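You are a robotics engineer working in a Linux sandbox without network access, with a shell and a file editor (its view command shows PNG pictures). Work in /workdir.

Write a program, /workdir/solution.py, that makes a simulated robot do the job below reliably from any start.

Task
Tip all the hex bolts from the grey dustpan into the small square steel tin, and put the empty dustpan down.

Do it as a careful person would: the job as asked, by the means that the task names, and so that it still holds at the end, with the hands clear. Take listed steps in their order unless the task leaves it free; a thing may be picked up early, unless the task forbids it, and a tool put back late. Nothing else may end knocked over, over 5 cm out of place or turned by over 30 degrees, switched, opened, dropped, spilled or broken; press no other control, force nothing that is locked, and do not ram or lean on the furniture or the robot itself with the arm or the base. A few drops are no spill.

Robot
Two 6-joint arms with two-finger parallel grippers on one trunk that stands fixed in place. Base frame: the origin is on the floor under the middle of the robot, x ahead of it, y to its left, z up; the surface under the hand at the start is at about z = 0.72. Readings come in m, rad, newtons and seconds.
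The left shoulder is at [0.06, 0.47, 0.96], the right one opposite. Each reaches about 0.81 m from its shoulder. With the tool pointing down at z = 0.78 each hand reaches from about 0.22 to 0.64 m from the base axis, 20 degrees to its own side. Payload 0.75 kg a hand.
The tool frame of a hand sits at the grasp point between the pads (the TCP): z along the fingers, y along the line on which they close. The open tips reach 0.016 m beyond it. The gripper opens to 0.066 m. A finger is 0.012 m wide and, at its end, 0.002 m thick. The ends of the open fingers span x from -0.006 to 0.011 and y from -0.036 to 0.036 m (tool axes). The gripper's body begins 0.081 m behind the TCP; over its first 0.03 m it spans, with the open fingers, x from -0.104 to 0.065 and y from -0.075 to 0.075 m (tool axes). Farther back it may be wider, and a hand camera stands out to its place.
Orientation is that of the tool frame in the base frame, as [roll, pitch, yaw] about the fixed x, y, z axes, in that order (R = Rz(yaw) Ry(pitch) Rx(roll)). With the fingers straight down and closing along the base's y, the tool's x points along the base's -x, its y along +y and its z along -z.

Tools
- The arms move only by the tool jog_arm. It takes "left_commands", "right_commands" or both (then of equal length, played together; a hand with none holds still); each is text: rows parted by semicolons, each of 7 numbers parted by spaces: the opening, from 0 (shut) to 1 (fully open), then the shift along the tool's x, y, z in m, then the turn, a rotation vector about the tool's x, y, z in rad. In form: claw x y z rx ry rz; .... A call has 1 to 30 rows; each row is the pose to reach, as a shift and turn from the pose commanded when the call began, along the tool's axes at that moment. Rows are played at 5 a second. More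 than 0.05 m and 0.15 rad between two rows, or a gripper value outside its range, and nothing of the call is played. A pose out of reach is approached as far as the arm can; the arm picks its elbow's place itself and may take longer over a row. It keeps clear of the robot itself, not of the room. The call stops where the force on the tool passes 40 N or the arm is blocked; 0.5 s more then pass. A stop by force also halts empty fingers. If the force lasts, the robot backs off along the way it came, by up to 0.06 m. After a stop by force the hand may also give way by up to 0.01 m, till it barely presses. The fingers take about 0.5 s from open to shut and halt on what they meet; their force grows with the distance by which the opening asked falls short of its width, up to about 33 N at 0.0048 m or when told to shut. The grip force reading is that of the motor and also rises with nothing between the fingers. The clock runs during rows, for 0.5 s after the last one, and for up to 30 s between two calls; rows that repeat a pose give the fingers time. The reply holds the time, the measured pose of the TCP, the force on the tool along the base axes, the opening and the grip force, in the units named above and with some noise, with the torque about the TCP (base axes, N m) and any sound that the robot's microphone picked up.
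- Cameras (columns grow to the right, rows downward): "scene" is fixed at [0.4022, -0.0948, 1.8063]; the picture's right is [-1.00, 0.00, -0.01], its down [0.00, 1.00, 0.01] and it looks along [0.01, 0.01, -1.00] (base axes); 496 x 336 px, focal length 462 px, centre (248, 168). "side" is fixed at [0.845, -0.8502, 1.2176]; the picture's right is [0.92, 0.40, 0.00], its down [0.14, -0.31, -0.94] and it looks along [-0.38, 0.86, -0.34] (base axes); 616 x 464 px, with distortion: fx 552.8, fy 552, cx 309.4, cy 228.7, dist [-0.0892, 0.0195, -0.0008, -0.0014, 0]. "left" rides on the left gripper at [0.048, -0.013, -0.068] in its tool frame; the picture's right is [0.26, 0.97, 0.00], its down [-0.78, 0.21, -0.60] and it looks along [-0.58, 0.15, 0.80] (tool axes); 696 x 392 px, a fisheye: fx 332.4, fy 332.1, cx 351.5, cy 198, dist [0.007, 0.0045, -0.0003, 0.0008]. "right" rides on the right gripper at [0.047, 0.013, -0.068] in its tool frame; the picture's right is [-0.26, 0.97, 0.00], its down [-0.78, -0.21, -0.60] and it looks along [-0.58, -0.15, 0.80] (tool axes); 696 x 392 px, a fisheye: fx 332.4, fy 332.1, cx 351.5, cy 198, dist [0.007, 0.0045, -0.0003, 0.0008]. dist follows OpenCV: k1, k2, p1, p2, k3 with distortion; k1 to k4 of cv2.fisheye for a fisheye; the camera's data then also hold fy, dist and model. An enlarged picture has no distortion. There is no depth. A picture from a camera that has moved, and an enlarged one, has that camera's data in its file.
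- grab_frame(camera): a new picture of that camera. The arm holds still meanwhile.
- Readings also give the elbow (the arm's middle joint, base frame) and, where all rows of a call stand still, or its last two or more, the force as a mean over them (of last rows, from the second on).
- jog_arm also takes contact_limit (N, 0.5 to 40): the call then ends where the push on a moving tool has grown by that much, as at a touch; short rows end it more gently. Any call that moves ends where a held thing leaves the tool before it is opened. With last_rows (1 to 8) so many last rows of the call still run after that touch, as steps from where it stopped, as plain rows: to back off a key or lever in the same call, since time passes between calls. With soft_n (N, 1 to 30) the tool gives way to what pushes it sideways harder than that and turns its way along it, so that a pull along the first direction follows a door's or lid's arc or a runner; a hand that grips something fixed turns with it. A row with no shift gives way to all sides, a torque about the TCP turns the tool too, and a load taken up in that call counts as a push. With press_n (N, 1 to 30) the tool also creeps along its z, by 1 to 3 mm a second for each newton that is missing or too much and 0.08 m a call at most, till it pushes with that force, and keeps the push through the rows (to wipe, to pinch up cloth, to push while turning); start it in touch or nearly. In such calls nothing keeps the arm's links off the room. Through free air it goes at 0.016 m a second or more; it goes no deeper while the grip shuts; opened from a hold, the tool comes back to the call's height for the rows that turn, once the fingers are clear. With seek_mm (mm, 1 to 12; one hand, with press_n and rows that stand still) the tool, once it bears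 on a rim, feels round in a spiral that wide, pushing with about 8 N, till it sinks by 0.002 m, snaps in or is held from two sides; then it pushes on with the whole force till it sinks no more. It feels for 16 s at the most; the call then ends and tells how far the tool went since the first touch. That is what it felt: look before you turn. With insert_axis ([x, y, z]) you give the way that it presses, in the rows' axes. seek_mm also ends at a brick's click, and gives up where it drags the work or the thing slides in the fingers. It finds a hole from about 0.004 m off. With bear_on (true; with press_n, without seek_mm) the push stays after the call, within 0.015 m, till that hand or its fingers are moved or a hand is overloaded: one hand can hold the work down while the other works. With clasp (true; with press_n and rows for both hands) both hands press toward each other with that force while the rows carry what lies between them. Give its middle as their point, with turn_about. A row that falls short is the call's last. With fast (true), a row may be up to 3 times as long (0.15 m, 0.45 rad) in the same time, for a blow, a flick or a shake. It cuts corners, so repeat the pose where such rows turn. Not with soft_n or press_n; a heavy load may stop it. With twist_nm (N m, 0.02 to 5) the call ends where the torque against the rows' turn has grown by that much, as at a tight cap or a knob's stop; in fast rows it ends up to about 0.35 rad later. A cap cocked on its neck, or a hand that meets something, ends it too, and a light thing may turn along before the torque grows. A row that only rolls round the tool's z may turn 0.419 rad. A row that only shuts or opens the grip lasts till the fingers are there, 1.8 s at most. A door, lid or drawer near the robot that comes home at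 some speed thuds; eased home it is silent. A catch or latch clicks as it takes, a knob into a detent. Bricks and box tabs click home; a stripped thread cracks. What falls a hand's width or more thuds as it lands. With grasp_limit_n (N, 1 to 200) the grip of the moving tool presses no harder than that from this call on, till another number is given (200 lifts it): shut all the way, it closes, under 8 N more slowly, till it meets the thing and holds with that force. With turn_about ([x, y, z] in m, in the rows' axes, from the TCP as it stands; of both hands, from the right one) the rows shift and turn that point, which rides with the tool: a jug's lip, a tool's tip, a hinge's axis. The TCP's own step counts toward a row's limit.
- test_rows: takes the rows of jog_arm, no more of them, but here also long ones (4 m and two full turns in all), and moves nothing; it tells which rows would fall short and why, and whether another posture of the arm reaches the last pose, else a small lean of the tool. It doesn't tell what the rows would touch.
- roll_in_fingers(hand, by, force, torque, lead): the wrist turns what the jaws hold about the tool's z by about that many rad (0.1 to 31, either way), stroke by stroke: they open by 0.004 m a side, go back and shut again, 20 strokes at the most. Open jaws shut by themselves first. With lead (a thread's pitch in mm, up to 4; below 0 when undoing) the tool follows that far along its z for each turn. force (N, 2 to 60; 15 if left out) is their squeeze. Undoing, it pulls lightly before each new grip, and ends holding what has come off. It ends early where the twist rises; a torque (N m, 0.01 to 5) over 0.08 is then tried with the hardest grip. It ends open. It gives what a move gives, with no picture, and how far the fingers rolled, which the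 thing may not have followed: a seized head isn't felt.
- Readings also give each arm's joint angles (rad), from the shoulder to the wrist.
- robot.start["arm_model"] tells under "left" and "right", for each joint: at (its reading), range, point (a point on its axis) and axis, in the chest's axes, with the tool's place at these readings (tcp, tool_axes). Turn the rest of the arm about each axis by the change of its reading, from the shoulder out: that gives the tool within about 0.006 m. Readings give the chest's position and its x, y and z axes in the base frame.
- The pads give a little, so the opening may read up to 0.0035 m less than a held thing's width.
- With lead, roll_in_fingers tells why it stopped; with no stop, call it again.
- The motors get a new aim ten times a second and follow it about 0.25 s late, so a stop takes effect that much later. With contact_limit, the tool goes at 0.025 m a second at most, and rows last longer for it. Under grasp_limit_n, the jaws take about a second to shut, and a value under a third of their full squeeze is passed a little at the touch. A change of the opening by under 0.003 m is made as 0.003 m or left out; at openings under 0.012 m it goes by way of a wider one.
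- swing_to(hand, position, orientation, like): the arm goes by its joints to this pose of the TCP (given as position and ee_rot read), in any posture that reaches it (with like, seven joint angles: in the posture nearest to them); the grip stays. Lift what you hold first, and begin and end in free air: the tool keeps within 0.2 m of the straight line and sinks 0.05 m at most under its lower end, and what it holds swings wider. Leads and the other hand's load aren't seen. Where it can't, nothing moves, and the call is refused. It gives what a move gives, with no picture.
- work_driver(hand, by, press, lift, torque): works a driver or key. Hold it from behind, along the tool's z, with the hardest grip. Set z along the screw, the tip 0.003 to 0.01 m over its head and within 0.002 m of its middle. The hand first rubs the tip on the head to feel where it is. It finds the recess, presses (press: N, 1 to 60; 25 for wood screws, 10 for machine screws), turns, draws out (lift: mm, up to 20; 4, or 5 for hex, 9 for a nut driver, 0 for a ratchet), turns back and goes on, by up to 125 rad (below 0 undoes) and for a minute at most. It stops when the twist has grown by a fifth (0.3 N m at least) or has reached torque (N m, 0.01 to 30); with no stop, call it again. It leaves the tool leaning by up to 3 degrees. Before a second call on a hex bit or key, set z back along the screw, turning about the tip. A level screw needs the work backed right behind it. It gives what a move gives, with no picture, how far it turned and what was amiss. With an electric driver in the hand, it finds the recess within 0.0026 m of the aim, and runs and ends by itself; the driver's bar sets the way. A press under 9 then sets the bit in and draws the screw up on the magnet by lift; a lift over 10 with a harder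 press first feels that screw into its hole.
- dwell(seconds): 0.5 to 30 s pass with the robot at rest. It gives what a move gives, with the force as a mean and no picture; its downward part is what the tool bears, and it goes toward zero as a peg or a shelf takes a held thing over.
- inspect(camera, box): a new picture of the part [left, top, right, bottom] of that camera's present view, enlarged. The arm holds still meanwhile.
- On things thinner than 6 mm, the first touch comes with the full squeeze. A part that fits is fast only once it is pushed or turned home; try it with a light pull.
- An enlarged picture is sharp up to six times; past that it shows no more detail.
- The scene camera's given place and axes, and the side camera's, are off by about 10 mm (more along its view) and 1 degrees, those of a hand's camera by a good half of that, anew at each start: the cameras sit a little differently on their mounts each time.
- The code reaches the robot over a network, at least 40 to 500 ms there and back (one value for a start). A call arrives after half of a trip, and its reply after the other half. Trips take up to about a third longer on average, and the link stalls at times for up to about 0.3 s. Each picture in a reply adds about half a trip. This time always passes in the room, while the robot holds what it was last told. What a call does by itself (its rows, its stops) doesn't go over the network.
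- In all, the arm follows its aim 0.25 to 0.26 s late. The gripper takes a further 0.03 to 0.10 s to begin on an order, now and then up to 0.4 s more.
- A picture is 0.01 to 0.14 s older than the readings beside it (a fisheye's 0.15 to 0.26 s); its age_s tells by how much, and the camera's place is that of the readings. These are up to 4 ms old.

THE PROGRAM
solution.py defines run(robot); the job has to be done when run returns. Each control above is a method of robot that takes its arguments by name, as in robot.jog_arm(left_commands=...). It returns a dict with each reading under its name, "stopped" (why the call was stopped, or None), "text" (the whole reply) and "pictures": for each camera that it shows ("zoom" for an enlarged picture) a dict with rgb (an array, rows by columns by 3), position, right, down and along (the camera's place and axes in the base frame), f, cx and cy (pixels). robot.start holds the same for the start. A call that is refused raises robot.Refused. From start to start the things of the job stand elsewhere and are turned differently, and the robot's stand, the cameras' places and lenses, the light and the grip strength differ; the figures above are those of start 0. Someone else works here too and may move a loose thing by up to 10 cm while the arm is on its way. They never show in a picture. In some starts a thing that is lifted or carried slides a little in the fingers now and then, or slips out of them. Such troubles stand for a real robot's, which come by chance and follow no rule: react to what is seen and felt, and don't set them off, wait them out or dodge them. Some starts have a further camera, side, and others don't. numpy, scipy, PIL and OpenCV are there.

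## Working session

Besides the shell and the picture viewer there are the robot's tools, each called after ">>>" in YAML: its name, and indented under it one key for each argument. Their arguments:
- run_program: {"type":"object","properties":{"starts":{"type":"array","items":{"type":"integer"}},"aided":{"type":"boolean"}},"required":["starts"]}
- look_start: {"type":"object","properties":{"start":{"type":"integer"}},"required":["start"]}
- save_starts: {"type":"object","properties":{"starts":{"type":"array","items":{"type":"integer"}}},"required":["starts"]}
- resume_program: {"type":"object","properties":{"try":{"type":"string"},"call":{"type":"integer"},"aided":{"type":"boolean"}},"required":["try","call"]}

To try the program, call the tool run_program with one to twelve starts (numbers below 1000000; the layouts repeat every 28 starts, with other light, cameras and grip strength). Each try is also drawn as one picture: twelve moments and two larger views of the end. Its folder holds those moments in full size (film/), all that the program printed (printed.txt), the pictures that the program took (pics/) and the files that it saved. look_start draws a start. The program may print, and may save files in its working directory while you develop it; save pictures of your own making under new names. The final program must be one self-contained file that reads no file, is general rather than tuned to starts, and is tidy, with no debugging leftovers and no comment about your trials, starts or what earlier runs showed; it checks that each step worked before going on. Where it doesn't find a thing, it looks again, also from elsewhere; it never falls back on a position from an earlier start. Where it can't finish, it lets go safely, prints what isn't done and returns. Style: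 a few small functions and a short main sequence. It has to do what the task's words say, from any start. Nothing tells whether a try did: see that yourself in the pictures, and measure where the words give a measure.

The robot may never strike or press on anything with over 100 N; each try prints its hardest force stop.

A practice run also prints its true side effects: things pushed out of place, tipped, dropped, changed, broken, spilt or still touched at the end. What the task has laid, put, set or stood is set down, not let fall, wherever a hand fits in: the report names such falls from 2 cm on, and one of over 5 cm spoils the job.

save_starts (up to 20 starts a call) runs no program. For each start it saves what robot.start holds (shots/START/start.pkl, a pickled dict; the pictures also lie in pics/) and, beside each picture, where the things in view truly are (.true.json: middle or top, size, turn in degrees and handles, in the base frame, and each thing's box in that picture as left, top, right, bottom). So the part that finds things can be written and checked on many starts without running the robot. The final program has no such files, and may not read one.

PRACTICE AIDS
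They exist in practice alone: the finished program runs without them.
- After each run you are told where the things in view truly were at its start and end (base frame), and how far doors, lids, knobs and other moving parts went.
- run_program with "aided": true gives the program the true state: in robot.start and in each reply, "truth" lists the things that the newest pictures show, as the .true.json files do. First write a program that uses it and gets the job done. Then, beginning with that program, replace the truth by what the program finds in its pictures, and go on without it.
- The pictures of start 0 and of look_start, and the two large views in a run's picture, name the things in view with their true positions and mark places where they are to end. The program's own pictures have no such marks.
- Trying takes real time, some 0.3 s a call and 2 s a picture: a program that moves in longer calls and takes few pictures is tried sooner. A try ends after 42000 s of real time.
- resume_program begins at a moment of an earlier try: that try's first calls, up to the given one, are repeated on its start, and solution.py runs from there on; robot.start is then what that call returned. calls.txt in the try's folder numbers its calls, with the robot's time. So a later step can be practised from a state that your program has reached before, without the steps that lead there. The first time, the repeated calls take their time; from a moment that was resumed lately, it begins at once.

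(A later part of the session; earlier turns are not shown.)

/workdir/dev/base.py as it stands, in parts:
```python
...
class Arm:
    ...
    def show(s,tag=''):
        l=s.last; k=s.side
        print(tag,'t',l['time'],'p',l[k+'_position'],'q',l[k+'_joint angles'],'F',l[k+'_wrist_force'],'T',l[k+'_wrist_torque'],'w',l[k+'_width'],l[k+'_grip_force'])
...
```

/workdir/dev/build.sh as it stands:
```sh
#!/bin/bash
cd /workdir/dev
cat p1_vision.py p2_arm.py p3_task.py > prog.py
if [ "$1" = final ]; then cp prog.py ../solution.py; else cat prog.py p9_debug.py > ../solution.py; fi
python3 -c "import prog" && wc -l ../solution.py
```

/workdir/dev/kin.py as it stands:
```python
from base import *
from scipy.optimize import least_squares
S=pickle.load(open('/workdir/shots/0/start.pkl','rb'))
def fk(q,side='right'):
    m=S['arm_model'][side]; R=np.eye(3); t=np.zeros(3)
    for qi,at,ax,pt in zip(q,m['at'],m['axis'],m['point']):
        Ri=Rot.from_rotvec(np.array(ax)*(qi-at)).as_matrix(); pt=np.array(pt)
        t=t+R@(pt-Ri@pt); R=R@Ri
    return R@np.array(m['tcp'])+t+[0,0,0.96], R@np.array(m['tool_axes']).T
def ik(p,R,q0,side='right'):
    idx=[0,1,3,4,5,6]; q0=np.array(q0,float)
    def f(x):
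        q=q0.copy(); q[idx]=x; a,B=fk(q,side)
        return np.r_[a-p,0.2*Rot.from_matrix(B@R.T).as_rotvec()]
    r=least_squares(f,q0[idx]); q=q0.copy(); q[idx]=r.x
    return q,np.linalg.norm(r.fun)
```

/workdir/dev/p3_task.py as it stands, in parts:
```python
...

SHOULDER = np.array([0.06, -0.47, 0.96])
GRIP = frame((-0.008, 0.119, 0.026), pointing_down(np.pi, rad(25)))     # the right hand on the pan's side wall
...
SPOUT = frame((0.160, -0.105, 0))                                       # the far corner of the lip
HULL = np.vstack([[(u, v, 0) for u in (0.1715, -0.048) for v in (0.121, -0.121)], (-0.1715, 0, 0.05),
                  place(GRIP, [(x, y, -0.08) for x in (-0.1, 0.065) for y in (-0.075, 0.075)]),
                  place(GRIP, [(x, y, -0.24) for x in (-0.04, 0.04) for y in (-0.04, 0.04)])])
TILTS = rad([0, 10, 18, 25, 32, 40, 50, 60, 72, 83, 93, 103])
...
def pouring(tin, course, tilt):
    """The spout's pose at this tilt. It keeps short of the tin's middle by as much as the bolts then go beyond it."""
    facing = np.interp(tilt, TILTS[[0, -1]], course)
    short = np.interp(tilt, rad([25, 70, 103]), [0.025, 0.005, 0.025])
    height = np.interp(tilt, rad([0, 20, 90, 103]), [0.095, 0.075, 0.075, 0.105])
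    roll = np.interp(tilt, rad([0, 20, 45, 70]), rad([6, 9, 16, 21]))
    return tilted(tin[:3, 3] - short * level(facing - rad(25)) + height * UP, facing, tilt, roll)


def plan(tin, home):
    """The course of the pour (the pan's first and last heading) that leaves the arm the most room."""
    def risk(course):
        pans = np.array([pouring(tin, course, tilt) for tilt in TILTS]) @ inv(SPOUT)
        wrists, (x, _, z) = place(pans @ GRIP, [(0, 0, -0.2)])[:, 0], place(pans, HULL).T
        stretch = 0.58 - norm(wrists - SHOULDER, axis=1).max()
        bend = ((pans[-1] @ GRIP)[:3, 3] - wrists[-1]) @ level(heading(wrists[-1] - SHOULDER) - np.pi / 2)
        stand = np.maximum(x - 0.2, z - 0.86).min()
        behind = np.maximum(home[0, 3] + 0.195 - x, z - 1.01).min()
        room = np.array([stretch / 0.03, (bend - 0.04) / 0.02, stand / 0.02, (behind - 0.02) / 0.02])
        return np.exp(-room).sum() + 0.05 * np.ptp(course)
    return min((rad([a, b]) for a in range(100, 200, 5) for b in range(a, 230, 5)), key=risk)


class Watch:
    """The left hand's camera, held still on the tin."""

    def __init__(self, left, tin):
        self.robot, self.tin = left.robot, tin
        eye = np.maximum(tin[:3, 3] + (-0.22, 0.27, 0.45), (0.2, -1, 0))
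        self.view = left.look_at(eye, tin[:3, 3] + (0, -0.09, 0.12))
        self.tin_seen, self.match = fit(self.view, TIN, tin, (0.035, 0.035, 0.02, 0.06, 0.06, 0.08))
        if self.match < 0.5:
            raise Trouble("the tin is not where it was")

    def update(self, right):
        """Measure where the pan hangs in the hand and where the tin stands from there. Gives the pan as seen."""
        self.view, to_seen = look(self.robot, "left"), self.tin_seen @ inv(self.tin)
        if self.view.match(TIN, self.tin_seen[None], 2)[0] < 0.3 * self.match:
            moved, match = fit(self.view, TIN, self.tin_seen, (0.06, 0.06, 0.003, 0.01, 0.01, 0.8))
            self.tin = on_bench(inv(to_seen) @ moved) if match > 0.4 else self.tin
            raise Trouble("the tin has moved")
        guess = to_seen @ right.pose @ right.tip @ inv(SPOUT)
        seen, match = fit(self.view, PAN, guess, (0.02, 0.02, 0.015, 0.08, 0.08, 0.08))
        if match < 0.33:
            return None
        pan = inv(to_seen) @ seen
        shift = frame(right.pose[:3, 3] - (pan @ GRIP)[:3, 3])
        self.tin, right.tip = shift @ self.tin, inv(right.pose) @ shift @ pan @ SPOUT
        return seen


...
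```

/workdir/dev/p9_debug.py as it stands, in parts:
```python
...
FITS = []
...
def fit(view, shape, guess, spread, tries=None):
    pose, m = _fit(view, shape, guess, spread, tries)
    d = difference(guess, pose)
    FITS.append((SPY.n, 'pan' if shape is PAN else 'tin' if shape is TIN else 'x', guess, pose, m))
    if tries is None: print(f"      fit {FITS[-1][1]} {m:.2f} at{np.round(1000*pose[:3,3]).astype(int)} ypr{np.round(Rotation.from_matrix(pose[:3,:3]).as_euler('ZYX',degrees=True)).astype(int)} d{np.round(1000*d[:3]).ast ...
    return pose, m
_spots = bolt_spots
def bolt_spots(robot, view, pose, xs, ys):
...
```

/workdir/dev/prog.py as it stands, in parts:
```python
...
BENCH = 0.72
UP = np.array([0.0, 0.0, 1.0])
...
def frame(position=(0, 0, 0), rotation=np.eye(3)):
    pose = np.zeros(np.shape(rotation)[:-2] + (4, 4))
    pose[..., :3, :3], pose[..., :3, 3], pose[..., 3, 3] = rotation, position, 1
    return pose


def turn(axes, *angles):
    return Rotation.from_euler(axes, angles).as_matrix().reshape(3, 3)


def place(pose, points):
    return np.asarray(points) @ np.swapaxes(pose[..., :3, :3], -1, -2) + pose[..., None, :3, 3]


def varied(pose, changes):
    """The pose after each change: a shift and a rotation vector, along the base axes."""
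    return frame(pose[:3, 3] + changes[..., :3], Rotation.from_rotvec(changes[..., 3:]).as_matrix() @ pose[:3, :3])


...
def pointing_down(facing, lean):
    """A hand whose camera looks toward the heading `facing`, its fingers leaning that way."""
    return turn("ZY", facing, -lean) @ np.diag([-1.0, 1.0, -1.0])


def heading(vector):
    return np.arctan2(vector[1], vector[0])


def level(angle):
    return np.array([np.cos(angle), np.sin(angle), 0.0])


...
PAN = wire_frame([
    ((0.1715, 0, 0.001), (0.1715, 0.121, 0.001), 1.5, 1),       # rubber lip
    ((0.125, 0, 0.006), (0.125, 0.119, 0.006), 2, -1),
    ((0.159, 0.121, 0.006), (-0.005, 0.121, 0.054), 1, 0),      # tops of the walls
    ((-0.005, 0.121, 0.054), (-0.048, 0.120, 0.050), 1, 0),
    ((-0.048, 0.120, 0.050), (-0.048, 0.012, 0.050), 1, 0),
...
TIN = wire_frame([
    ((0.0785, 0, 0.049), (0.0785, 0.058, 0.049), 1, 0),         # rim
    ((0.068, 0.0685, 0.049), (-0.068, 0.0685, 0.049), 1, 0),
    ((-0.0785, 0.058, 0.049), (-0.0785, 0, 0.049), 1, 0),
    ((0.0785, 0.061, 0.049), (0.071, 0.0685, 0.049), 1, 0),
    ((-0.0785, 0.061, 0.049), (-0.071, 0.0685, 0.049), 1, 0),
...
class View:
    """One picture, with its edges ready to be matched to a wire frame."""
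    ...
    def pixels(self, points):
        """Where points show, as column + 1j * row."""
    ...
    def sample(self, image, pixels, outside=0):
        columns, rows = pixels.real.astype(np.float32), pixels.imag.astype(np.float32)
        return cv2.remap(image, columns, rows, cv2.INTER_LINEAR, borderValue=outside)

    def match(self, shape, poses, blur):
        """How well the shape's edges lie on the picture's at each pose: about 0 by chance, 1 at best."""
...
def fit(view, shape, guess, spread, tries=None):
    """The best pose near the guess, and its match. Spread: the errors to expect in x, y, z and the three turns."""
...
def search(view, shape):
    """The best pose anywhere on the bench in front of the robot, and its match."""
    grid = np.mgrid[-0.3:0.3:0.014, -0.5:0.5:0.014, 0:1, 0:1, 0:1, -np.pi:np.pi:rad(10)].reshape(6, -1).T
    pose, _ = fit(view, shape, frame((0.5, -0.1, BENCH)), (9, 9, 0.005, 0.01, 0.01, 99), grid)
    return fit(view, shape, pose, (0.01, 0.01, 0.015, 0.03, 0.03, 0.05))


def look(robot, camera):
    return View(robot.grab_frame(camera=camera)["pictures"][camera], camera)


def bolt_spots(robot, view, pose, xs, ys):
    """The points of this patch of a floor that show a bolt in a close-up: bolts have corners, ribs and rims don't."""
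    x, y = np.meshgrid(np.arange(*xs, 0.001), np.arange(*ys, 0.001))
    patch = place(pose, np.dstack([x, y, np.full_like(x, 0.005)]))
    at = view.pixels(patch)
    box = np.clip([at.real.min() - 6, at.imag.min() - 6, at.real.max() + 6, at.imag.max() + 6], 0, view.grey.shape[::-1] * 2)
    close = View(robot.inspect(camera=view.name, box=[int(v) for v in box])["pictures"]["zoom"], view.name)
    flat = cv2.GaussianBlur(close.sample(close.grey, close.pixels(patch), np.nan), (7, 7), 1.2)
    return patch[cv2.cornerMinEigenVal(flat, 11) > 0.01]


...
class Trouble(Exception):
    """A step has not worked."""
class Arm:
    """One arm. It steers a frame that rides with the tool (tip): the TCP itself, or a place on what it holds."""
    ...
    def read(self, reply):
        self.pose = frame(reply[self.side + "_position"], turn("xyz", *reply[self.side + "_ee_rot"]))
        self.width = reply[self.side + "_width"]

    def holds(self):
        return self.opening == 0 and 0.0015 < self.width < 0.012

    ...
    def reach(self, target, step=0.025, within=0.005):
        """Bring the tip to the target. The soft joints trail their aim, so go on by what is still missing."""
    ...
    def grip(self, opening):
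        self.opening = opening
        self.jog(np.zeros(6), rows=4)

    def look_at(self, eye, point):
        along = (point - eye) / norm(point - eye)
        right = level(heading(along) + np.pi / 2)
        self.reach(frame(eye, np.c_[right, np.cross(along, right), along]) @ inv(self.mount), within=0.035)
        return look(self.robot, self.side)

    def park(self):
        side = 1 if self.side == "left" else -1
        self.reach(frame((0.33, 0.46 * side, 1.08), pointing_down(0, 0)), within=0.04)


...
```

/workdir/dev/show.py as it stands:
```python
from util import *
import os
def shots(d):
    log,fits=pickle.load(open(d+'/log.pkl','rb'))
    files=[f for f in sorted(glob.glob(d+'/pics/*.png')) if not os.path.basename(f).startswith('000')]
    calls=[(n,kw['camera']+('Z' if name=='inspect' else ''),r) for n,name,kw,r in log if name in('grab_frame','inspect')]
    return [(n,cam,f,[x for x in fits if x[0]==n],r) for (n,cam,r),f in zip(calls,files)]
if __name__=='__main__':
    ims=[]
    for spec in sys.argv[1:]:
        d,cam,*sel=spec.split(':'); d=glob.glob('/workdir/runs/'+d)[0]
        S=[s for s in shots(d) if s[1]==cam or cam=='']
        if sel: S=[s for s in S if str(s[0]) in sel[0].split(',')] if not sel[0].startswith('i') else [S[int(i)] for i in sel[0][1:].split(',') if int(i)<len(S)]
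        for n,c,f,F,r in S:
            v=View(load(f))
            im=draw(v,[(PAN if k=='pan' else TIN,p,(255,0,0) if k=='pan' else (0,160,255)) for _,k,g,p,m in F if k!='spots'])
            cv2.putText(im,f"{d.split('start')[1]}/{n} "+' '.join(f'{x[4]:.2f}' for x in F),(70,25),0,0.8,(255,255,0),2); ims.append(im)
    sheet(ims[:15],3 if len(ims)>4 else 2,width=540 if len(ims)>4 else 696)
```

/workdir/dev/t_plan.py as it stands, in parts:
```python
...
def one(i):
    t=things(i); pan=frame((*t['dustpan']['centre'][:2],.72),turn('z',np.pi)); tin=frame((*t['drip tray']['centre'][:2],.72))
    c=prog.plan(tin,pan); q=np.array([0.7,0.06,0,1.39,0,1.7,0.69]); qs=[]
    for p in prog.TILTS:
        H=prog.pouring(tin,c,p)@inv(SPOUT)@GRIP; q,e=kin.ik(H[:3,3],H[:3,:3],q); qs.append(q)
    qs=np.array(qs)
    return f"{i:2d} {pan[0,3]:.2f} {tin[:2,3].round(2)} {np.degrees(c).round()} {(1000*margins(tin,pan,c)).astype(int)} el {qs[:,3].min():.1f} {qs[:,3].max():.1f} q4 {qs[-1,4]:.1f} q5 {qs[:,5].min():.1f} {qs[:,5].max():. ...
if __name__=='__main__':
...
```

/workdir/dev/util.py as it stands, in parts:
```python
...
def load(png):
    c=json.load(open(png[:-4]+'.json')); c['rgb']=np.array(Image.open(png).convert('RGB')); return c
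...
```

```bash
cd /workdir/dev; python3 - <<'E'
s=open('p3_task.py').read()
s=s.replace("rad([6, 9, 16, 21])","rad([6, 9, 16, 23])")
a=s.index("def plan"); b=s.index("class Watch")
s=s[:a]+'''def posture(hands):
    """For these poses of the right hand: the wrist's distance from the shoulder, the forearm's roll, the wrist's bend."""
    wrist = hands[:, :3, 3] - 0.2 * hands[:, :3, 2] - SHOULDER
    stretch = norm(wrist, axis=1)
    dip = np.arccos(np.minimum(stretch / ARM_LENGTH, 1)) - np.arcsin(wrist[:, 2] / stretch)
    x, y, z = Rotation.from_euler("ZY", np.c_[heading(wrist.T), dip]).inv().apply(hands[:, :3, 2]).T
    return stretch, np.pi / 2 + np.arctan2(z, -y), np.arccos(x)


def plan(tin, home):
    """The course of the pour (the pan's first and last heading) that leaves the arm the most room."""
    def risk(course):
        pans = np.array([pouring(tin, course, tilt) for tilt in TILTS]) @ inv(SPOUT)
        (stretch, roll, bend), (x, _, z) = posture(pans @ GRIP), place(pans, HULL).T
        room = [(0.58 - stretch.max()) / 0.03, (stretch.min() - 0.22) / 0.03,
                (3.0 - roll.max()) / 0.12, (2.2 - bend.max()) / 0.1,
                np.maximum(x - 0.2, z - 0.86).min() / 0.02,                   # the robot's own stand
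                np.maximum(home[0, 3] + 0.175 - x, z - 1.03).min() / 0.02]    # whatever is behind the pan's place
        return np.exp(-np.array(room)).sum() + 0.05 * np.ptp(course)
    return min((rad([a, b]) for a in range(100, 200, 5) for b in range(a, 230, 5)), key=risk)


'''+s[b:]
s=s.replace("SHOULDER = np.array([0.06, -0.47, 0.96])","SHOULDER, ARM_LENGTH = np.array([0.06, -0.47, 0.96]), 0.606")
open('p3_task.py','w').write(s)
t=open('t_plan.py').read()
t=t.replace("jump {abs(np.diff(qs,axis=0)).max():.1f}","{np.array(prog.posture(H[None]))[1:,0].round(1)}")
open('t_plan.py','w').write(t)
E
./build.sh; time OMP_NUM_THREADS=1 python3 t_plan.py
```

```text
489 ../solution.py
 0 0.60 [0.4  0.04] [150. 190.] [444 327  80  30 130 877] el 1.7 2.2 q4 -2.7 q5 1.0 1.7 q6 [1.5 2.4] [2.7 1.7]
 1 0.55 [ 0.51 -0.04] [110. 170.] [473 348 112  62  79 877] el 1.5 2.1 q4 -2.5 q5 1.2 1.7 q6 [2.1 2.3] [2.5 1.7]
 2 0.60 [0.56 0.02] [125. 170.] [535 423 113  80  66 877] el 1.2 1.8 q4 -2.5 q5 1.3 1.6 q6 [1.7 2.2] [2.5 1.6]
 3 0.60 [0.46 0.11] [140. 185.] [535 422  98  51 108 877] el 1.2 1.8 q4 -2.6 q5 1.2 1.6 q6 [1.6 2.2] [2.6 1.5]
 4 0.50 [ 0.44 -0.09] [115. 155.] [401 300 158  17 102 877] el 1.9 2.3 q4 -2.1 q5 1.1 2.0 q6 [2.1 2.2] [2.1 2. ]
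 5 0.60 [ 0.39 -0.02] [155. 165.] [408 319 157  17 129 877] el 1.9 2.2 q4 -2.1 q5 0.9 2.0 q6 [1.3 2.1] [2.1 2. ]
 6 0.50 [0.5  0.06] [105. 175.] [546 412 116  56  43 877] el 1.1 1.8 q4 -2.5 q5 1.4 1.8 q6 [2.3 2.2] [2.5 1.6]
 7 0.55 [0.37 0.08] [145. 195.] [463 348  76  24 120 877] el 1.6 2.1 q4 -2.7 q5 1.1 1.7 q6 [1.7 2.4] [2.7 1.7]
 8 0.55 [ 0.46 -0.03] [125. 175.] [433 316 109  30 110 877] el 1.7 2.2 q4 -2.5 q5 1.1 1.8 q6 [1.9 2.3] [2.5 1.8]
 9 0.50 [0.33 0.06] [150. 180.] [435 339 144  17 109 877] el 1.7 2.1 q4 -2.3 q5 1.0 1.9 q6 [1.7 2.2] [2.3 1.9]
10 0.50 [0.37 0.07] [140. 175.] [465 366 147  17 110 877] el 1.6 2.0 q4 -2.3 q5 1.1 1.8 q6 [1.8 2.1] [2.3 1.8]
11 0.55 [ 0.48 -0.07] [125. 175.] [412 295  94  39  96 877] el 1.8 2.3 q4 -2.6 q5 1.0 1.8 q6 [1.8 2.4] [2.6 1.8]
12 0.60 [0.4  0.04] [150. 190.] [440 324  83  25 136 877] el 1.7 2.2 q4 -2.7 q5 1.0 1.7 q6 [1.5 2.4] [2.7 1.7]
13 0.50 [0.42 0.02] [125. 185.] [449 328  94  30  91 877] el 1.7 2.2 q4 -2.6 q5 1.2 1.7 q6 [2.  2.4] [2.6 1.7]
14 0.55 [ 0.41 -0.06] [140. 160.] [376 297 159  17 131 877] el 2.0 2.3 q4 -2.1 q5 0.9 2.0 q6 [1.6 2.2] [2.1 2. ]
15 0.55 [0.39 0.02] [145. 170.] [428 339 150  17 121 877] el 1.8 2.1 q4 -2.2 q5 1.0 1.9 q6 [1.6 2.1] [2.2 1.9]
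16 0.60 [ 0.58 -0.01] [120. 160.] [534 428 135  82  61 877] el 1.2 1.8 q4 -2.4 q5 1.2 1.7 q6 [1.8 2.1] [2.4 1.7]
17 0.60 [0.43 0.07] [145. 185.] [482 370  98  30 120 877] el 1.5 2.0 q4 -2.6 q5 1.1 1.7 q6 [1.6 2.3] [2.6 1.7]
18 0.60 [0.39 0.13] [150. 195.] [515 401  80  30 136 877] el 1.3 1.9 q4 -2.7 q5 1.2 1.6 q6 [1.6 2.3] [2.7 1.6]
19 0.55 [0.32 0.08] [160. 180.] [441 352 146  17 124 877] el 1.7 2.1 q4 -2.3 q5 1.0 1.8 q6 [1.5 2.1] [2.3 1.8]
20 0.50 [0.32 0.09] [155. 180.] [454 363 147  17 100 877] el 1.6 2.0 q4 -2.3 q5 1.0 1.8 q6 [1.6 2.1] [2.3 1.8]
21 0.55 [0.36 0.15] [150. 200.] [521 407  74  28 118 877] el 1.3 1.9 q4 -2.8 q5 1.2 1.5 q6 [1.6 2.4] [2.8 1.5]
22 0.50 [0.3 0.1] [160. 185.] [455 360 140  17  99 877] el 1.6 2.1 q4 -2.3 q5 1.0 1.8 q6 [1.5 2.1] [2.3 1.8]
23 0.60 [ 0.46 -0.01] [145. 180.] [442 326  95  37  96 877] el 1.7 2.2 q4 -2.6 q5 1.0 1.7 q6 [1.4 2.4] [2.6 1.7]
24 0.60 [ 0.41 -0.06] [150. 160.] [385 300 159  17 133 877] el 2.0 2.3 q4 -2.1 q5 0.8 2.0 q6 [1.4 2.2] [2.1 2. ]
25 0.50 [ 0.38 -0.03] [135. 165.] [393 302 157  17 118 877] el 1.9 2.3 q4 -2.1 q5 1.0 2.0 q6 [1.8 2.2] [2.1 2. ]
26 0.55 [0.46 0.12] [135. 185.] [544 430 100  48  73 877] el 1.1 1.8 q4 -2.6 q5 1.3 1.5 q6 [1.8 2.2] [2.6 1.5]
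27 0.55 [0.51 0.03] [120. 170.] [516 400 124  62  67 877] el 1.3 1.9 q4 -2.5 q5 1.2 1.7 q6 [2.  2.2] [2.5 1.7]
real	0m3.133s
user	0m5.807s
sys	0m0.076s
```

```bash
cd /workdir/dev; cat > t_near.py <<'E'
from show import *
from multiprocessing import Pool
A=PAN[(PAN[:,0]<0.03)&(PAN[:,0]>-0.05)]
B=A[A[:,1]>0]
def one(d):
    try: S=[s for s in shots(d) if s[1]=='right' and s[3]]
    except Exception: return ''
    n,c,f,F,r=S[1]; v=View(load(f)); _,k,g,p,m=F[0]
    sc=lambda p:np.array([v.match(X,p[None],1.2)[0] for X in (PAN,A,B)])
    rng=np.random.default_rng(hash(d)%1000); bad=[]
    for i in range(6):
        a=rng.uniform(0,6.28); G=varied(p,np.r_[rng.uniform(.04,.1)*level(a),0,0,rng.normal()*0.15])
        q,_=fit(v,PAN,G,(0.012, 0.012, 0.008, 0.025, 0.025, 0.03))
        e=norm((q@GRIP)[:3,3]-(p@GRIP)[:3,3])
        if e>0.015: bad.append(sc(q))
    return f"{d.split('/')[-1]} {sc(p).round(2)} bad {np.max(bad,0).round(2)} {len(bad)}"
if __name__=='__main__':
    print('\n'.join(Pool(2).map(one,sorted(glob.glob('/workdir/runs/01[012]*')))))
E
time OMP_NUM_THREADS=1 python3 t_near.py
```

```text
010_start0 [0.21 0.58 0.68] bad [0.13 0.29 0.33] 6
010_start22 [0.2  0.51 0.62] bad [0.17 0.5  0.62] 5
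010_start26 [0.19 0.58 0.67] bad [0.11 0.31 0.23] 6
010_start4 [0.17 0.5  0.56] bad [0.13 0.36 0.24] 6
011_start1 [0.18 0.54 0.58] bad [0.11 0.32 0.28] 4
011_start10 [0.19 0.56 0.62] bad [0.14 0.43 0.47] 6
011_start11 [0.18 0.54 0.57] bad [0.15 0.43 0.53] 6
011_start12 [0.19 0.57 0.65] bad [0.16 0.47 0.49] 6
011_start13 [0.18 0.54 0.6 ] bad [0.1  0.22 0.3 ] 4
011_start14 [0.2  0.58 0.65] bad [0.15 0.42 0.39] 5
011_start2 [0.17 0.49 0.57] bad [0.16 0.32 0.23] 6
011_start3 [0.2  0.56 0.7 ] bad [0.19 0.6  0.73] 5
011_start5 [0.18 0.54 0.61] bad [0.16 0.47 0.54] 5
011_start7 [0.2  0.57 0.6 ] bad [0.17 0.47 0.52] 6
011_start8 [0.17 0.52 0.55] bad [0.11 0.3  0.24] 5
011_start9 [0.19 0.53 0.6 ] bad [0.13 0.38 0.39] 6
012_start11 [0.18 0.51 0.6 ] bad [0.17 0.46 0.61] 5
012_start15 [0.18 0.56 0.67] bad [0.11 0.31 0.39] 6
012_start16 [0.2  0.58 0.68] bad [0.15 0.42 0.36] 5
012_start17 [0.19 0.54 0.69] bad [0.15 0.4  0.46] 5
012_start18 [0.2  0.56 0.64] bad [0.1  0.28 0.35] 5
012_start19 [0.18 0.5  0.52] bad [0.16 0.46 0.54] 6
012_start20 [0.21 0.55 0.7 ] bad [0.11 0.27 0.36] 5
012_start21 [0.19 0.51 0.68] bad [0.18 0.52 0.64] 6
012_start23 [0.22 0.59 0.72] bad [0.2  0.54 0.69] 4
012_start24 [0.18 0.51 0.59] bad [0.1  0.28 0.24] 3
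012_start25 [0.16 0.48 0.61] bad [0.11 0.32 0.38] 5
012_start27 [0.21 0.56 0.66] bad [0.15 0.42 0.37] 6
real	0m59.606s
user	1m37.965s
sys	0m1.951s
```

```bash
cd /workdir/dev; python3 - <<'E'
s=open('p1_vision.py').read()
s=s.replace('''def look(robot, camera):''','''def moved(view, shape, pose):
    """The thing's new pose if the picture shows it away from this one. Being partly hidden does not count."""
    there, match = fit(view, shape, pose, (0.06, 0.06, 0.003, 0.01, 0.01, 0.5))
    shift = norm(place(there, shape[:, :3]).mean(0) - place(pose, shape[:, :3]).mean(0))
    return there if shift > 0.015 and match > max(0.3, view.match(shape, pose[None], 1.2)[0] + 0.1) else None


def look(robot, camera):''')
open('p1_vision.py','w').write(s)
E
cat > p3_task.py <<'E'


# ---------------------------------------------------------------- the job

SHOULDER, ARM_LENGTH = np.array([0.06, -0.47, 0.96]), 0.606
# In the pan's axes: the right hand on the side wall, the same looking into the pan, and the lip's far corner.
GRIP = frame((-0.008, 0.119, 0.026), pointing_down(np.pi, rad(25)))
OVERLOOK = frame((0.21, 0.02, 0.29), pointing_down(np.pi, 0))
SPOUT = frame((0.160, -0.105, 0))
HULL = np.vstack([[(x, y, 0) for x in (0.1715, -0.048) for y in (0.121, -0.121)], (-0.1715, 0, 0.05),
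                  place(GRIP, [(x, y, -0.08) for x in (-0.1, 0.065) for y in (-0.075, 0.075)]),
                  place(GRIP, [(x, y, -0.24) for x in (-0.04, 0.04) for y in (-0.04, 0.04)])])
# Bolts that stop at the step behind the lip only come out beyond the upright.
TILTS = rad([0, 10, 18, 25, 32, 40, 50, 60, 72, 83, 93, 103])
ROUNDS = 6


def on_bench(pose):
    return frame((*pose[:2, 3], BENCH), turn("z", heading(pose[:3, 0])))


def views(left, right):
    """Pictures of the bench, from one place after another."""
    yield look(left.robot, "scene")
    yield left.look_at(np.array([0.22, 0.30, 1.17]), np.array([0.45, -0.02, BENCH]))
    for y in (-0.25, 0.0):
        yield right.look_at(np.array([0.27, -0.33, 1.15]), np.array([0.52, y, BENCH]))


def find(left, right, shape, name):
    """The first picture that shows the thing, and its pose there."""
    for view in views(left, right):
        pose, match = search(view, shape)
        if match > 0.45:
            return view, pose
    raise Trouble(f"the {name} is not to be seen")


def overlook(right, pan):
    """Look into the pan with the right hand's camera. Gives its pose for that arm, and whether it holds bolts."""
    right.opening = 1
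    right.reach(pan @ OVERLOOK, within=0.04)
    view = look(right.robot, "right")
    seen, match = fit(view, PAN, pan, (0.03, 0.03, 0.02, 0.06, 0.06, 0.08))
    if match < 0.45:
        raise Trouble("the dustpan is not where it was")
    filled = shows_bolts(right.robot, view, seen, (-0.035, 0.165), (-0.117, 0.112))
    hand = right.pose[:3, 3]
    seen[:3, 3] = hand + pan[:3, :3] @ seen[:3, :3].T @ (seen[:3, 3] - hand)
    return seen, filled


def take(right, pan, found):
    """Pinch the pan's side wall. Gives the place that it is taken from."""
    right.opening = 0.85
    right.reach(pan @ GRIP @ frame((0, 0, -0.10)), within=0.01)
    near, _ = fit(look(right.robot, "right"), PAN, pan, (0.012, 0.012, 0.008, 0.025, 0.025, 0.03))
    if found[0].name == "scene" and moved(look(right.robot, "scene"), PAN, found[1]) is not None:
        raise Trouble("the dustpan has moved")
    target = near @ GRIP
    target[2, 3] = BENCH + GRIP[2, 3]
    right.reach(target, 0.015, 0.004)
    right.grip(0)
    if not right.holds():
        raise Trouble("the fingers have missed the dustpan's wall")
    right.tip = inv(GRIP) @ SPOUT
    return on_bench(right.pose @ inv(GRIP))


def tilted(spot, facing, tilt=rad(-3), roll=rad(6)):
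    """A pose of the spout: tilt lowers the lip, roll lowers the far wall."""
    return frame(spot, turn("ZXY", facing, roll, tilt))


def pouring(tin, course, tilt):
    """The spout's pose at this tilt. It keeps short of the tin's middle by as much as the bolts then go beyond it."""
    facing = np.interp(tilt, TILTS[[0, -1]], course)
    short = np.interp(tilt, rad([25, 70, 103]), [0.025, 0.005, 0.025])
    height = np.interp(tilt, rad([0, 20, 90, 103]), [0.095, 0.075, 0.075, 0.105])
    roll = np.interp(tilt, rad([0, 20, 45, 70]), rad([6, 9, 16, 23]))
    return tilted(tin[:3, 3] - short * level(facing - rad(25)) + height * UP, facing, tilt, roll)


def posture(hands):
    """For these poses of the right hand: the arm's stretch, the forearm's roll and the wrist's bend."""
    wrist = hands[:, :3, 3] - 0.2 * hands[:, :3, 2] - SHOULDER
    stretch = norm(wrist, axis=1)
    dip = np.arccos(np.minimum(stretch / ARM_LENGTH, 1)) - np.arcsin(wrist[:, 2] / stretch)
    x, y, z = Rotation.from_euler("ZY", np.c_[heading(wrist.T), dip]).inv().apply(hands[:, :3, 2]).T
    return stretch, np.pi / 2 + np.arctan2(z, -y), np.arccos(x)


def plan(tin, pan):
    """The course of the pour (the pan's first and last heading) that leaves the arm the most room."""
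    free_to = max(pan[0, 3], tin[0, 3]) + 0.175

    def risk(course):
        pans = np.array([pouring(tin, course, tilt) for tilt in TILTS]) @ inv(SPOUT)
        (stretch, roll, bend), (x, _, z) = posture(pans @ GRIP), place(pans, HULL).T
        room = [(0.58 - stretch.max()) / 0.03, (stretch.min() - 0.22) / 0.03,
                (3.0 - roll.max()) / 0.12, (2.2 - bend.max()) / 0.1,
                np.maximum(x - 0.2, z - 0.86).min() / 0.02,         # to the robot's own stand
                np.maximum(free_to - x, z - 1.03).min() / 0.02]     # to the things at the back of the bench
        return np.exp(-np.array(room)).sum() + 0.05 * np.ptp(course)

    return min((rad([a, b]) for a in range(100, 200, 5) for b in range(a, 230, 5)), key=risk)


class Watch:
    """The left hand's camera, held still on the tin."""

    def __init__(self, left, tin):
        self.robot, self.tin = left.robot, tin
        eye = np.maximum(tin[:3, 3] + (-0.22, 0.27, 0.45), (0.2, -1, 0))
        self.view = left.look_at(eye, tin[:3, 3] + (0.03, -0.09, 0.12))
        self.tin_seen, match = fit(self.view, TIN, tin, (0.035, 0.035, 0.02, 0.06, 0.06, 0.08))
        if match < 0.5:
            raise Trouble("the tin is not where it was")

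    def update(self, right):
        """Measure how the pan hangs in the hand and where the tin stands from there. Gives the pan as seen."""
        self.view, to_seen = look(self.robot, "left"), self.tin_seen @ inv(self.tin)
        elsewhere = moved(self.view, TIN, self.tin_seen)
        if elsewhere is not None:
            self.tin = on_bench(inv(to_seen) @ elsewhere)
            raise Trouble("the tin has moved")
        guess = to_seen @ right.pose @ right.tip @ inv(SPOUT)
        seen, match = fit(self.view, PAN, guess, (0.02, 0.02, 0.015, 0.08, 0.08, 0.08))
        if match < 0.33:
            return None
        pan = inv(to_seen) @ seen
        shift = frame(right.pose[:3, 3] - (pan @ GRIP)[:3, 3])
        self.tin, right.tip = shift @ self.tin, inv(right.pose) @ shift @ pan @ SPOUT
        return seen


def gather(right, watch, pan):
    """Lift the pan and roll it, so that the bolts lie along the far wall: the lip is wider than the tin."""
    aside = 0.035 * level(heading(pan[:3, 3] - watch.tin[:3, 3])) + (-0.02, 0, 0)
    spot, facing = (pan @ SPOUT)[:3, 3] + aside, heading(pan[:3, 0])
    right.reach(frame(0.3 * aside + 0.035 * UP) @ pan @ SPOUT, 0.008, 0.015)
    for roll in rad([28, 38]):
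        right.reach(tilted(spot + 0.055 * UP, facing, roll=roll), 0.012, 0.015)
        right.reach(tilted(spot + 0.10 * UP, facing), 0.012, 0.025)
        seen = watch.update(right)
        if seen is None:
            raise Trouble("the dustpan is not to be seen in the hand")
        if not shows_bolts(watch.robot, watch.view, seen, (-0.02, 0.115), (-0.045, 0.10)):
            return
    raise Trouble("the bolts do not gather")


def carry(right, target):
    """Level the pan at a height that clears the tin, and move it over the target."""
    now = right.pose @ right.tip
    for pose, facing in ((now, heading(now[:3, 1]) - np.pi / 2), (target, heading(target[:3, 0]))):
        right.reach(tilted((*pose[:2, 3], BENCH + 0.115), facing), 0.012, 0.012)


def pour(right, watch, course):
    """Tip the pan over the tin in steps, setting the spout right at each, and tip it back there."""
    carry(right, pouring(watch.tin, course, 0))
    for tilt in TILTS:
        if watch.update(right) is None and tilt < rad(30):
            raise Trouble("the dustpan is not to be seen over the tin")
        right.reach(pouring(watch.tin, course, tilt), 0.012, 0.008)
    watch.update(right)
    for tilt in rad([80, 55, 25]):
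        right.reach(frame(0.03 * UP) @ pouring(watch.tin, course, tilt), 0.015, 0.02)


def put_down(right, home, tin):
    """Set the pan back where it was taken from, clear of the tin."""
    away = level(heading(home[:3, 3] - tin[:3, 3]))
    while (abs(place(inv(home) @ tin, TIN[:, :3]))[:, :2] < (0.19, 0.14)).all(1).any():
        home = frame(0.005 * away) @ home
    carry(right, frame(0.02 * away + (-0.02, 0, 0)) @ home @ SPOUT)
    right.tip = frame()
    right.reach(frame(0.04 * UP) @ home @ GRIP, 0.012, 0.012)
    right.reach(home @ GRIP, 0.006)


def clear_hands(left, right):
    right.tip = frame()
    if right.opening == 0:
        right.grip(0.7)
    if right.pose[2, 3] < BENCH + 0.15:
        right.reach(frame(0.1 * UP) @ right.pose, 0.015, 0.04)
    left.park()
    right.park()


def run(robot):
    left, right = Arm(robot, "left"), Arm(robot, "right")
    done, pan, watch = False, None, None
    for attempt in range(ROUNDS + 3):
        try:
            if right.holds() and right.pose[2, 3] > BENCH + 0.04:
                put_down(right, pan, watch.tin)
            clear_hands(left, right)
            if done or attempt >= ROUNDS:
                break
            view, tin = find(left, right, TIN, "tin")
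            bolts_in_tin = shows_bolts(robot, view, tin, (-0.062, 0.062), (-0.054, 0.054))
            found = find(left, right, PAN, "dustpan")
            watch = Watch(left, on_bench(tin))
            pan, bolts_in_pan = overlook(right, on_bench(found[1]))
            done = bolts_in_tin and not bolts_in_pan
            if not done:
                pan = take(right, pan, found)
                gather(right, watch, pan)
                pour(right, watch, plan(watch.tin, pan))
        except (Trouble, robot.Refused) as trouble:
            print(f"Starting over: {trouble}")
    if not done:
        print("Not done: the dustpan has not been seen empty with the bolts in the tin.")
    if right.holds():
        print("Not done: the dustpan could not be put down.")
E
python3 - <<'E'
s=open('/workdir/dev/p1_vision.py').read()
a=s.index("def bolt_spots")
s=s[:a]+'''def close_up(robot, view, pose, xs, ys):
    """This patch of a floor as if seen from straight above, at 1 mm a pixel."""
    x, y = np.meshgrid(np.arange(*xs, 0.001), np.arange(*ys, 0.001))
    patch = place(pose, np.dstack([x, y, np.full_like(x, 0.005)]))
    at, (height, width) = view.pixels(patch), view.grey.shape
    box = np.clip([at.real.min() - 6, at.imag.min() - 6, at.real.max() + 6, at.imag.max() + 6], 0, [width, height] * 2)
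    close = View(robot.inspect(camera=view.name, box=[int(v) for v in box])["pictures"]["zoom"], view.name)
    return close.sample(close.grey, close.pixels(patch), np.nan)


def shows_bolts(robot, view, pose, xs, ys):
    """Whether bolts lie on this patch of a floor. They show as corners, which ribs, rims and shadows do not."""
    floor = cv2.GaussianBlur(close_up(robot, view, pose, xs, ys), (7, 7), 1.2)
    return (cv2.cornerMinEigenVal(floor, 11) > 0.01).any()
'''
open('/workdir/dev/p1_vision.py','w').write(s)
s=open('/workdir/dev/p9_debug.py').read()
a=s.index("_spots = bolt_spots"); b=s.index("def plan")
s=s[:a]+'''_close = close_up
def close_up(robot, view, pose, xs, ys):
    r = _close(robot, view, pose, xs, ys)
    m = float(np.nanmax(cv2.cornerMinEigenVal(cv2.GaussianBlur(r, (7, 7), 1.2), 11))) ** .5
    FITS.append((SPY.n, 'spots', (xs, ys, r, view.name), pose, round(m, 2))); print('      spots', round(m, 2)); return r
_moved = moved
def moved(view, shape, pose):
    global QUIET
    QUIET = True; r = _moved(view, shape, pose); QUIET = False
    f = FITS.pop(); FITS.append((f[0], 'moved', (shape is PAN, view.match(shape, pose[None], 1.2)[0], norm(f[2][:3, 3] - f[3][:3, 3])), f[3], f[4]))
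    return r
QUIET = False
'''+s[b:]
s=s.replace("if tries is None: print","if tries is None and not QUIET: print")
open('/workdir/dev/p9_debug.py','w').write(s)
s=open('/workdir/dev/show.py').read()
s=s.replace("if k!='spots']","if k in('pan','tin')]")
open('/workdir/dev/show.py','w').write(s)
E
cat > p8_jam.py <<'E'


# ---- experiment: provoke jams. First round creeps to 45 degrees only; later rounds creep and go all the way.
_ROUND = [0]
def pour(right, watch, course):
    _ROUND[0] += 1
    carry(right, pouring(watch.tin, course, 0))
    tilts = [0, 10, 15, 18, 20, 22, 24, 26, 28, 31, 35, 42] + ([50, 60, 72, 83, 93, 103] if _ROUND[0] > 1 else [])
    for tilt in rad(tilts):
        if tilt not in rad([20, 22, 24, 26, 28, 31]): watch.update(right)
        right.reach(pouring(watch.tin, course, tilt), 0.003 if rad(16) < tilt < rad(33) else 0.012, 0.008)
    if _ROUND[0] > 1: watch.update(right)
    for tilt in rad([80, 55, 25] if _ROUND[0] > 1 else [25]):
        right.reach(frame(0.03 * UP) @ pouring(watch.tin, course, tilt), 0.015, 0.02)
E
cat > build.sh <<'E'
#!/bin/bash
cd /workdir/dev
cat p1_vision.py p2_arm.py p3_task.py > prog.py
if [ "$1" = final ]; then cp prog.py ../solution.py; else cat prog.py $1 p9_debug.py > ../solution.py; fi
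python3 -c "import prog" && wc -l ../solution.py
E
./build.sh p8_jam.py
```

```text
552 ../solution.py
```

>>> run_program:
  starts: [47,53,32,54,40,50,28,42]
  aided: true

```text
start 47: the program ran to its end; ended at 500 s after 300 calls; force stops 0; side effects: none; picture: runs/013_start47/film.png
truly, at the start (base frame, m): dustpan middle [0.548, -0.25, 0.752], turned -180.0 degrees; drip tray middle [0.323, 0.079, 0.745], turned -167.0 degrees; hex bolt middle [0.51, -0.28, 0.73], turned 180.0 degrees; hex bolt middle [0.51, -0.26, 0.73], turned -180.0 degrees; hex bolt middle [0.51, -0.24, 0.73], turned -180.0 degrees; pressure gauge middle [0.65, -0.512, 0.801], turned -90.0 degrees; brass priming plug middle [0.58, 0.19, 0.73], turned -180.0 degrees; brass priming plug middle [0.65, -0.59, 0.77], turned -90.0 degrees; brass manifold block middle [0.65, -0.55, 0.74], turned -90.0 degrees
truly, at the end (base frame, m): dustpan middle [0.48, -0.264, 0.752], turned 173.0 degrees; drip tray middle [0.323, 0.079, 0.745], turned -167.0 degrees; hex bolt middle [0.261, 0.071, 0.73], turned 133.0 degrees; hex bolt middle [0.279, 0.102, 0.73], turned 171.0 degrees; hex bolt middle [0.329, 0.047, 0.73], turned 12.0 degrees; pressure gauge middle [0.65, -0.512, 0.801], turned -90.0 degrees; pressure gauge middle [0.59, 0.439, 0.732], turned -180.0 degrees

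start 53: the program ran to its end; ended at 668 s after 338 calls; force stops 0; side effects: none; picture: runs/013_start53/film.png
truly, at the start (base frame, m): dustpan middle [0.498, -0.3, 0.752], turned 180.0 degrees; drip tray middle [0.385, -0.034, 0.745], turned 158.0 degrees; hex bolt middle [0.46, -0.33, 0.73], turned 180.0 degrees; hex bolt middle [0.46, -0.31, 0.73], turned 180.0 degrees; hex bolt middle [0.46, -0.29, 0.73], turned 180.0 degrees; brass priming plug middle [0.53, 0.14, 0.73], turned 180.0 degrees; pressure gauge middle [0.6, -0.562, 0.801], turned -90.0 degrees; brass manifold block middle [0.6, 0.25, 0.74], turned -90.0 degrees
truly, at the end (base frame, m): dustpan middle [0.428, -0.272, 0.752], turned 177.0 degrees; drip tray middle [0.385, -0.034, 0.745], turned 158.0 degrees; hex bolt middle [0.54, 0.027, 0.725], turned 164.0 degrees; hex bolt middle [0.372, 0.0, 0.729], turned -113.0 degrees; hex bolt middle [0.361, 0.023, 0.73], turned 36.0 degrees; pressure gauge middle [0.6, -0.562, 0.801], turned -90.0 degrees; pressure gauge middle [0.54, 0.389, 0.732], turned 180.0 degrees; terminal box middle [0.6, 0.56, 0.745], turned -90.0 degrees; brass priming plug middle [0.6, -0.64, 0.77], turned -90.0 degrees

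start 32: the program ran to its end; ended at 653 s after 394 calls; force stops 0; side effects: none; picture: runs/013_start32/film.png
truly, at the start (base frame, m): dustpan middle [0.498, -0.3, 0.752], turned -180.0 degrees; drip tray middle [0.445, -0.094, 0.745], turned 0.0 degrees; hex bolt middle [0.46, -0.33, 0.73], turned 180.0 degrees; hex bolt middle [0.46, -0.31, 0.73], turned -180.0 degrees; hex bolt middle [0.46, -0.29, 0.73], turned -180.0 degrees; brass priming plug middle [0.53, 0.14, 0.73], turned -180.0 degrees
truly, at the end (base frame, m): dustpan middle [0.539, -0.342, 0.752], turned 173.0 degrees; drip tray middle [0.444, -0.094, 0.745], turned 0.0 degrees; hex bolt middle [0.419, -0.071, 0.73], turned -21.0 degrees; hex bolt middle [0.422, -0.036, 0.73], turned 177.0 degrees; hex bolt middle [0.396, -0.093, 0.73], turned 111.0 degrees; pressure gauge middle [0.6, -0.562, 0.801], turned -90.0 degrees; pressure gauge middle [0.54, 0.389, 0.732], turned -180.0 degrees; terminal box middle [0.6, 0.56, 0.745], turned -90.0 degrees
truly, parts that move: far cover screw slides from 0 (shut) to 7 (open) mm: 0 at the start, 0 to 0 on the way, 0 at the end

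start 54: the program ran to its end; ended at 608 s after 347 calls; force stops 0; side effects: kit bolt on the floor; kit bolt on the floor; picture: runs/013_start54/film.png
truly, at the start (base frame, m): dustpan middle [0.548, -0.25, 0.752], turned 180.0 degrees; drip tray middle [0.459, 0.12, 0.745], turned -86.0 degrees; hex bolt middle [0.51, -0.28, 0.73], turned 180.0 degrees; hex bolt middle [0.51, -0.26, 0.73], turned 180.0 degrees; hex bolt middle [0.51, -0.24, 0.73], turned 180.0 degrees
truly, at the end (base frame, m): dustpan middle [0.58, -0.283, 0.752], turned 179.0 degrees; drip tray middle [0.459, 0.12, 0.745], turned -86.0 degrees; hex bolt middle [-0.204, 0.442, 0.02], turned 47.0 degrees; hex bolt middle [-0.66, 0.135, 0.005], turned -119.0 degrees; hex bolt middle [0.496, 0.165, 0.73], turned -10.0 degrees; pressure gauge middle [0.65, -0.512, 0.801], turned -90.0 degrees; pressure gauge middle [0.59, 0.439, 0.732], turned 180.0 degrees

start 40: the program ran to its end; ended at 654 s after 397 calls; force stops 0; side effects: none; picture: runs/013_start40/film.png
truly, at the start (base frame, m): dustpan middle [0.598, -0.3, 0.752], turned -180.0 degrees; drip tray middle [0.395, 0.037, 0.745], turned 33.0 degrees; hex bolt middle [0.56, -0.33, 0.73], turned 180.0 degrees; hex bolt middle [0.56, -0.31, 0.73], turned -180.0 degrees; hex bolt middle [0.56, -0.29, 0.73], turned -180.0 degrees; brass priming plug middle [0.63, 0.14, 0.73], turned -180.0 degrees
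truly, at the end (base frame, m): dustpan middle [0.599, -0.278, 0.752], turned -179.0 degrees; drip tray middle [0.395, 0.037, 0.745], turned 32.0 degrees; hex bolt middle [0.362, 0.211, 0.725], turned -144.0 degrees; hex bolt middle [0.347, 0.018, 0.729], turned -123.0 degrees; hex bolt middle [0.39, 0.071, 0.728], turned 12.0 degrees

start 50: the program ran to its end; ended at 743 s after 405 calls; force stops 0; side effects: kit bolt on the floor; kit bolt on the floor; picture: runs/013_start50/film.png
truly, at the start (base frame, m): dustpan middle [0.498, -0.25, 0.752], turned 180.0 degrees; drip tray middle [0.298, 0.105, 0.745], turned 68.0 degrees; hex bolt middle [0.46, -0.28, 0.73], turned 180.0 degrees; hex bolt middle [0.46, -0.26, 0.73], turned 180.0 degrees; hex bolt middle [0.46, -0.24, 0.73], turned 180.0 degrees; brass priming plug middle [0.53, 0.19, 0.73], turned 180.0 degrees; brass manifold block middle [0.6, 0.3, 0.74], turned -90.0 degrees
truly, at the end (base frame, m): dustpan middle [0.488, -0.247, 0.752], turned 176.0 degrees; drip tray middle [0.298, 0.105, 0.745], turned 68.0 degrees; hex bolt middle [-0.085, 0.414, 0.006], turned 24.0 degrees; hex bolt middle [-0.34, 0.288, 0.004], turned 136.0 degrees; hex bolt middle [0.213, 0.164, 0.726], turned 177.0 degrees; pressure gauge middle [0.6, -0.512, 0.801], turned -90.0 degrees; pressure gauge middle [0.54, 0.439, 0.732], turned 180.0 degrees; far cover screw middle [0.6, 0.55, 0.779], slid to 0.0 (shut 0.0, open 0.007); brass priming plug middle [0.6, -0.59, 0.77], turned -90.0 degrees; brass manifold block middle [0.6, -0.55, 0.74], turned -90.0 degrees
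truly, parts that move: far cover screw slides from 0 (shut) to 7 (open) mm: 0 at the start, 0 to 0 on the way, 0 at the end

start 28: the program ran to its end; ended at 259 s after 147 calls; force stops 0; side effects: none; picture: runs/013_start28/film.png
truly, at the start (base frame, m): dustpan middle [0.598, -0.25, 0.752], turned 180.0 degrees; drip tray middle [0.401, 0.037, 0.745], turned -89.0 degrees; hex bolt middle [0.56, -0.28, 0.73], turned 180.0 degrees; hex bolt middle [0.56, -0.26, 0.73], turned 180.0 degrees; hex bolt middle [0.56, -0.24, 0.73], turned 180.0 degrees; pressure gauge middle [0.7, -0.512, 0.801], turned -90.0 degrees; brass priming plug middle [0.63, 0.19, 0.73], turned 180.0 degrees; brass priming plug middle [0.7, -0.59, 0.77], turned -90.0 degrees; brass manifold block middle [0.7, -0.55, 0.74], turned -90.0 degrees
truly, at the end (base frame, m): dustpan middle [0.528, -0.267, 0.752], turned 177.0 degrees; drip tray middle [0.401, 0.037, 0.745], turned -89.0 degrees; hex bolt middle [0.367, 0.003, 0.73], turned 102.0 degrees; hex bolt middle [0.423, 0.101, 0.729], turned 8.0 degrees; hex bolt middle [0.352, 0.046, 0.73], turned -126.0 degrees

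start 42: the program ran to its end; ended at 655 s after 340 calls; force stops 0; side effects: none; picture: runs/013_start42/film.png
truly, at the start (base frame, m): dustpan middle [0.548, -0.3, 0.752], turned 180.0 degrees; drip tray middle [0.406, -0.064, 0.745], turned 29.0 degrees; hex bolt middle [0.51, -0.33, 0.73], turned 180.0 degrees; hex bolt middle [0.51, -0.31, 0.73], turned 180.0 degrees; hex bolt middle [0.51, -0.29, 0.73], turned 180.0 degrees; brass priming plug middle [0.58, 0.14, 0.73], turned 180.0 degrees
truly, at the end (base frame, m): dustpan middle [0.594, -0.349, 0.752], turned -180.0 degrees; drip tray middle [0.406, -0.064, 0.745], turned 29.0 degrees; hex bolt middle [0.335, -0.052, 0.729], turned -95.0 degrees; hex bolt middle [0.353, -0.046, 0.73], turned 73.0 degrees; hex bolt middle [0.427, -0.021, 0.73], turned -126.0 degrees; pressure gauge middle [0.65, -0.562, 0.801], turned -90.0 degrees; pressure gauge middle [0.59, 0.389, 0.732], turned 180.0 degrees; far cover screw middle [0.65, 0.5, 0.779], slid to 0.0 (shut 0.0, open 0.007)
truly, parts that move: far cover screw slides from 0 (shut) to 7 (open) mm: 0 at the start, 0 to 0 on the way, 0 at the end
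```

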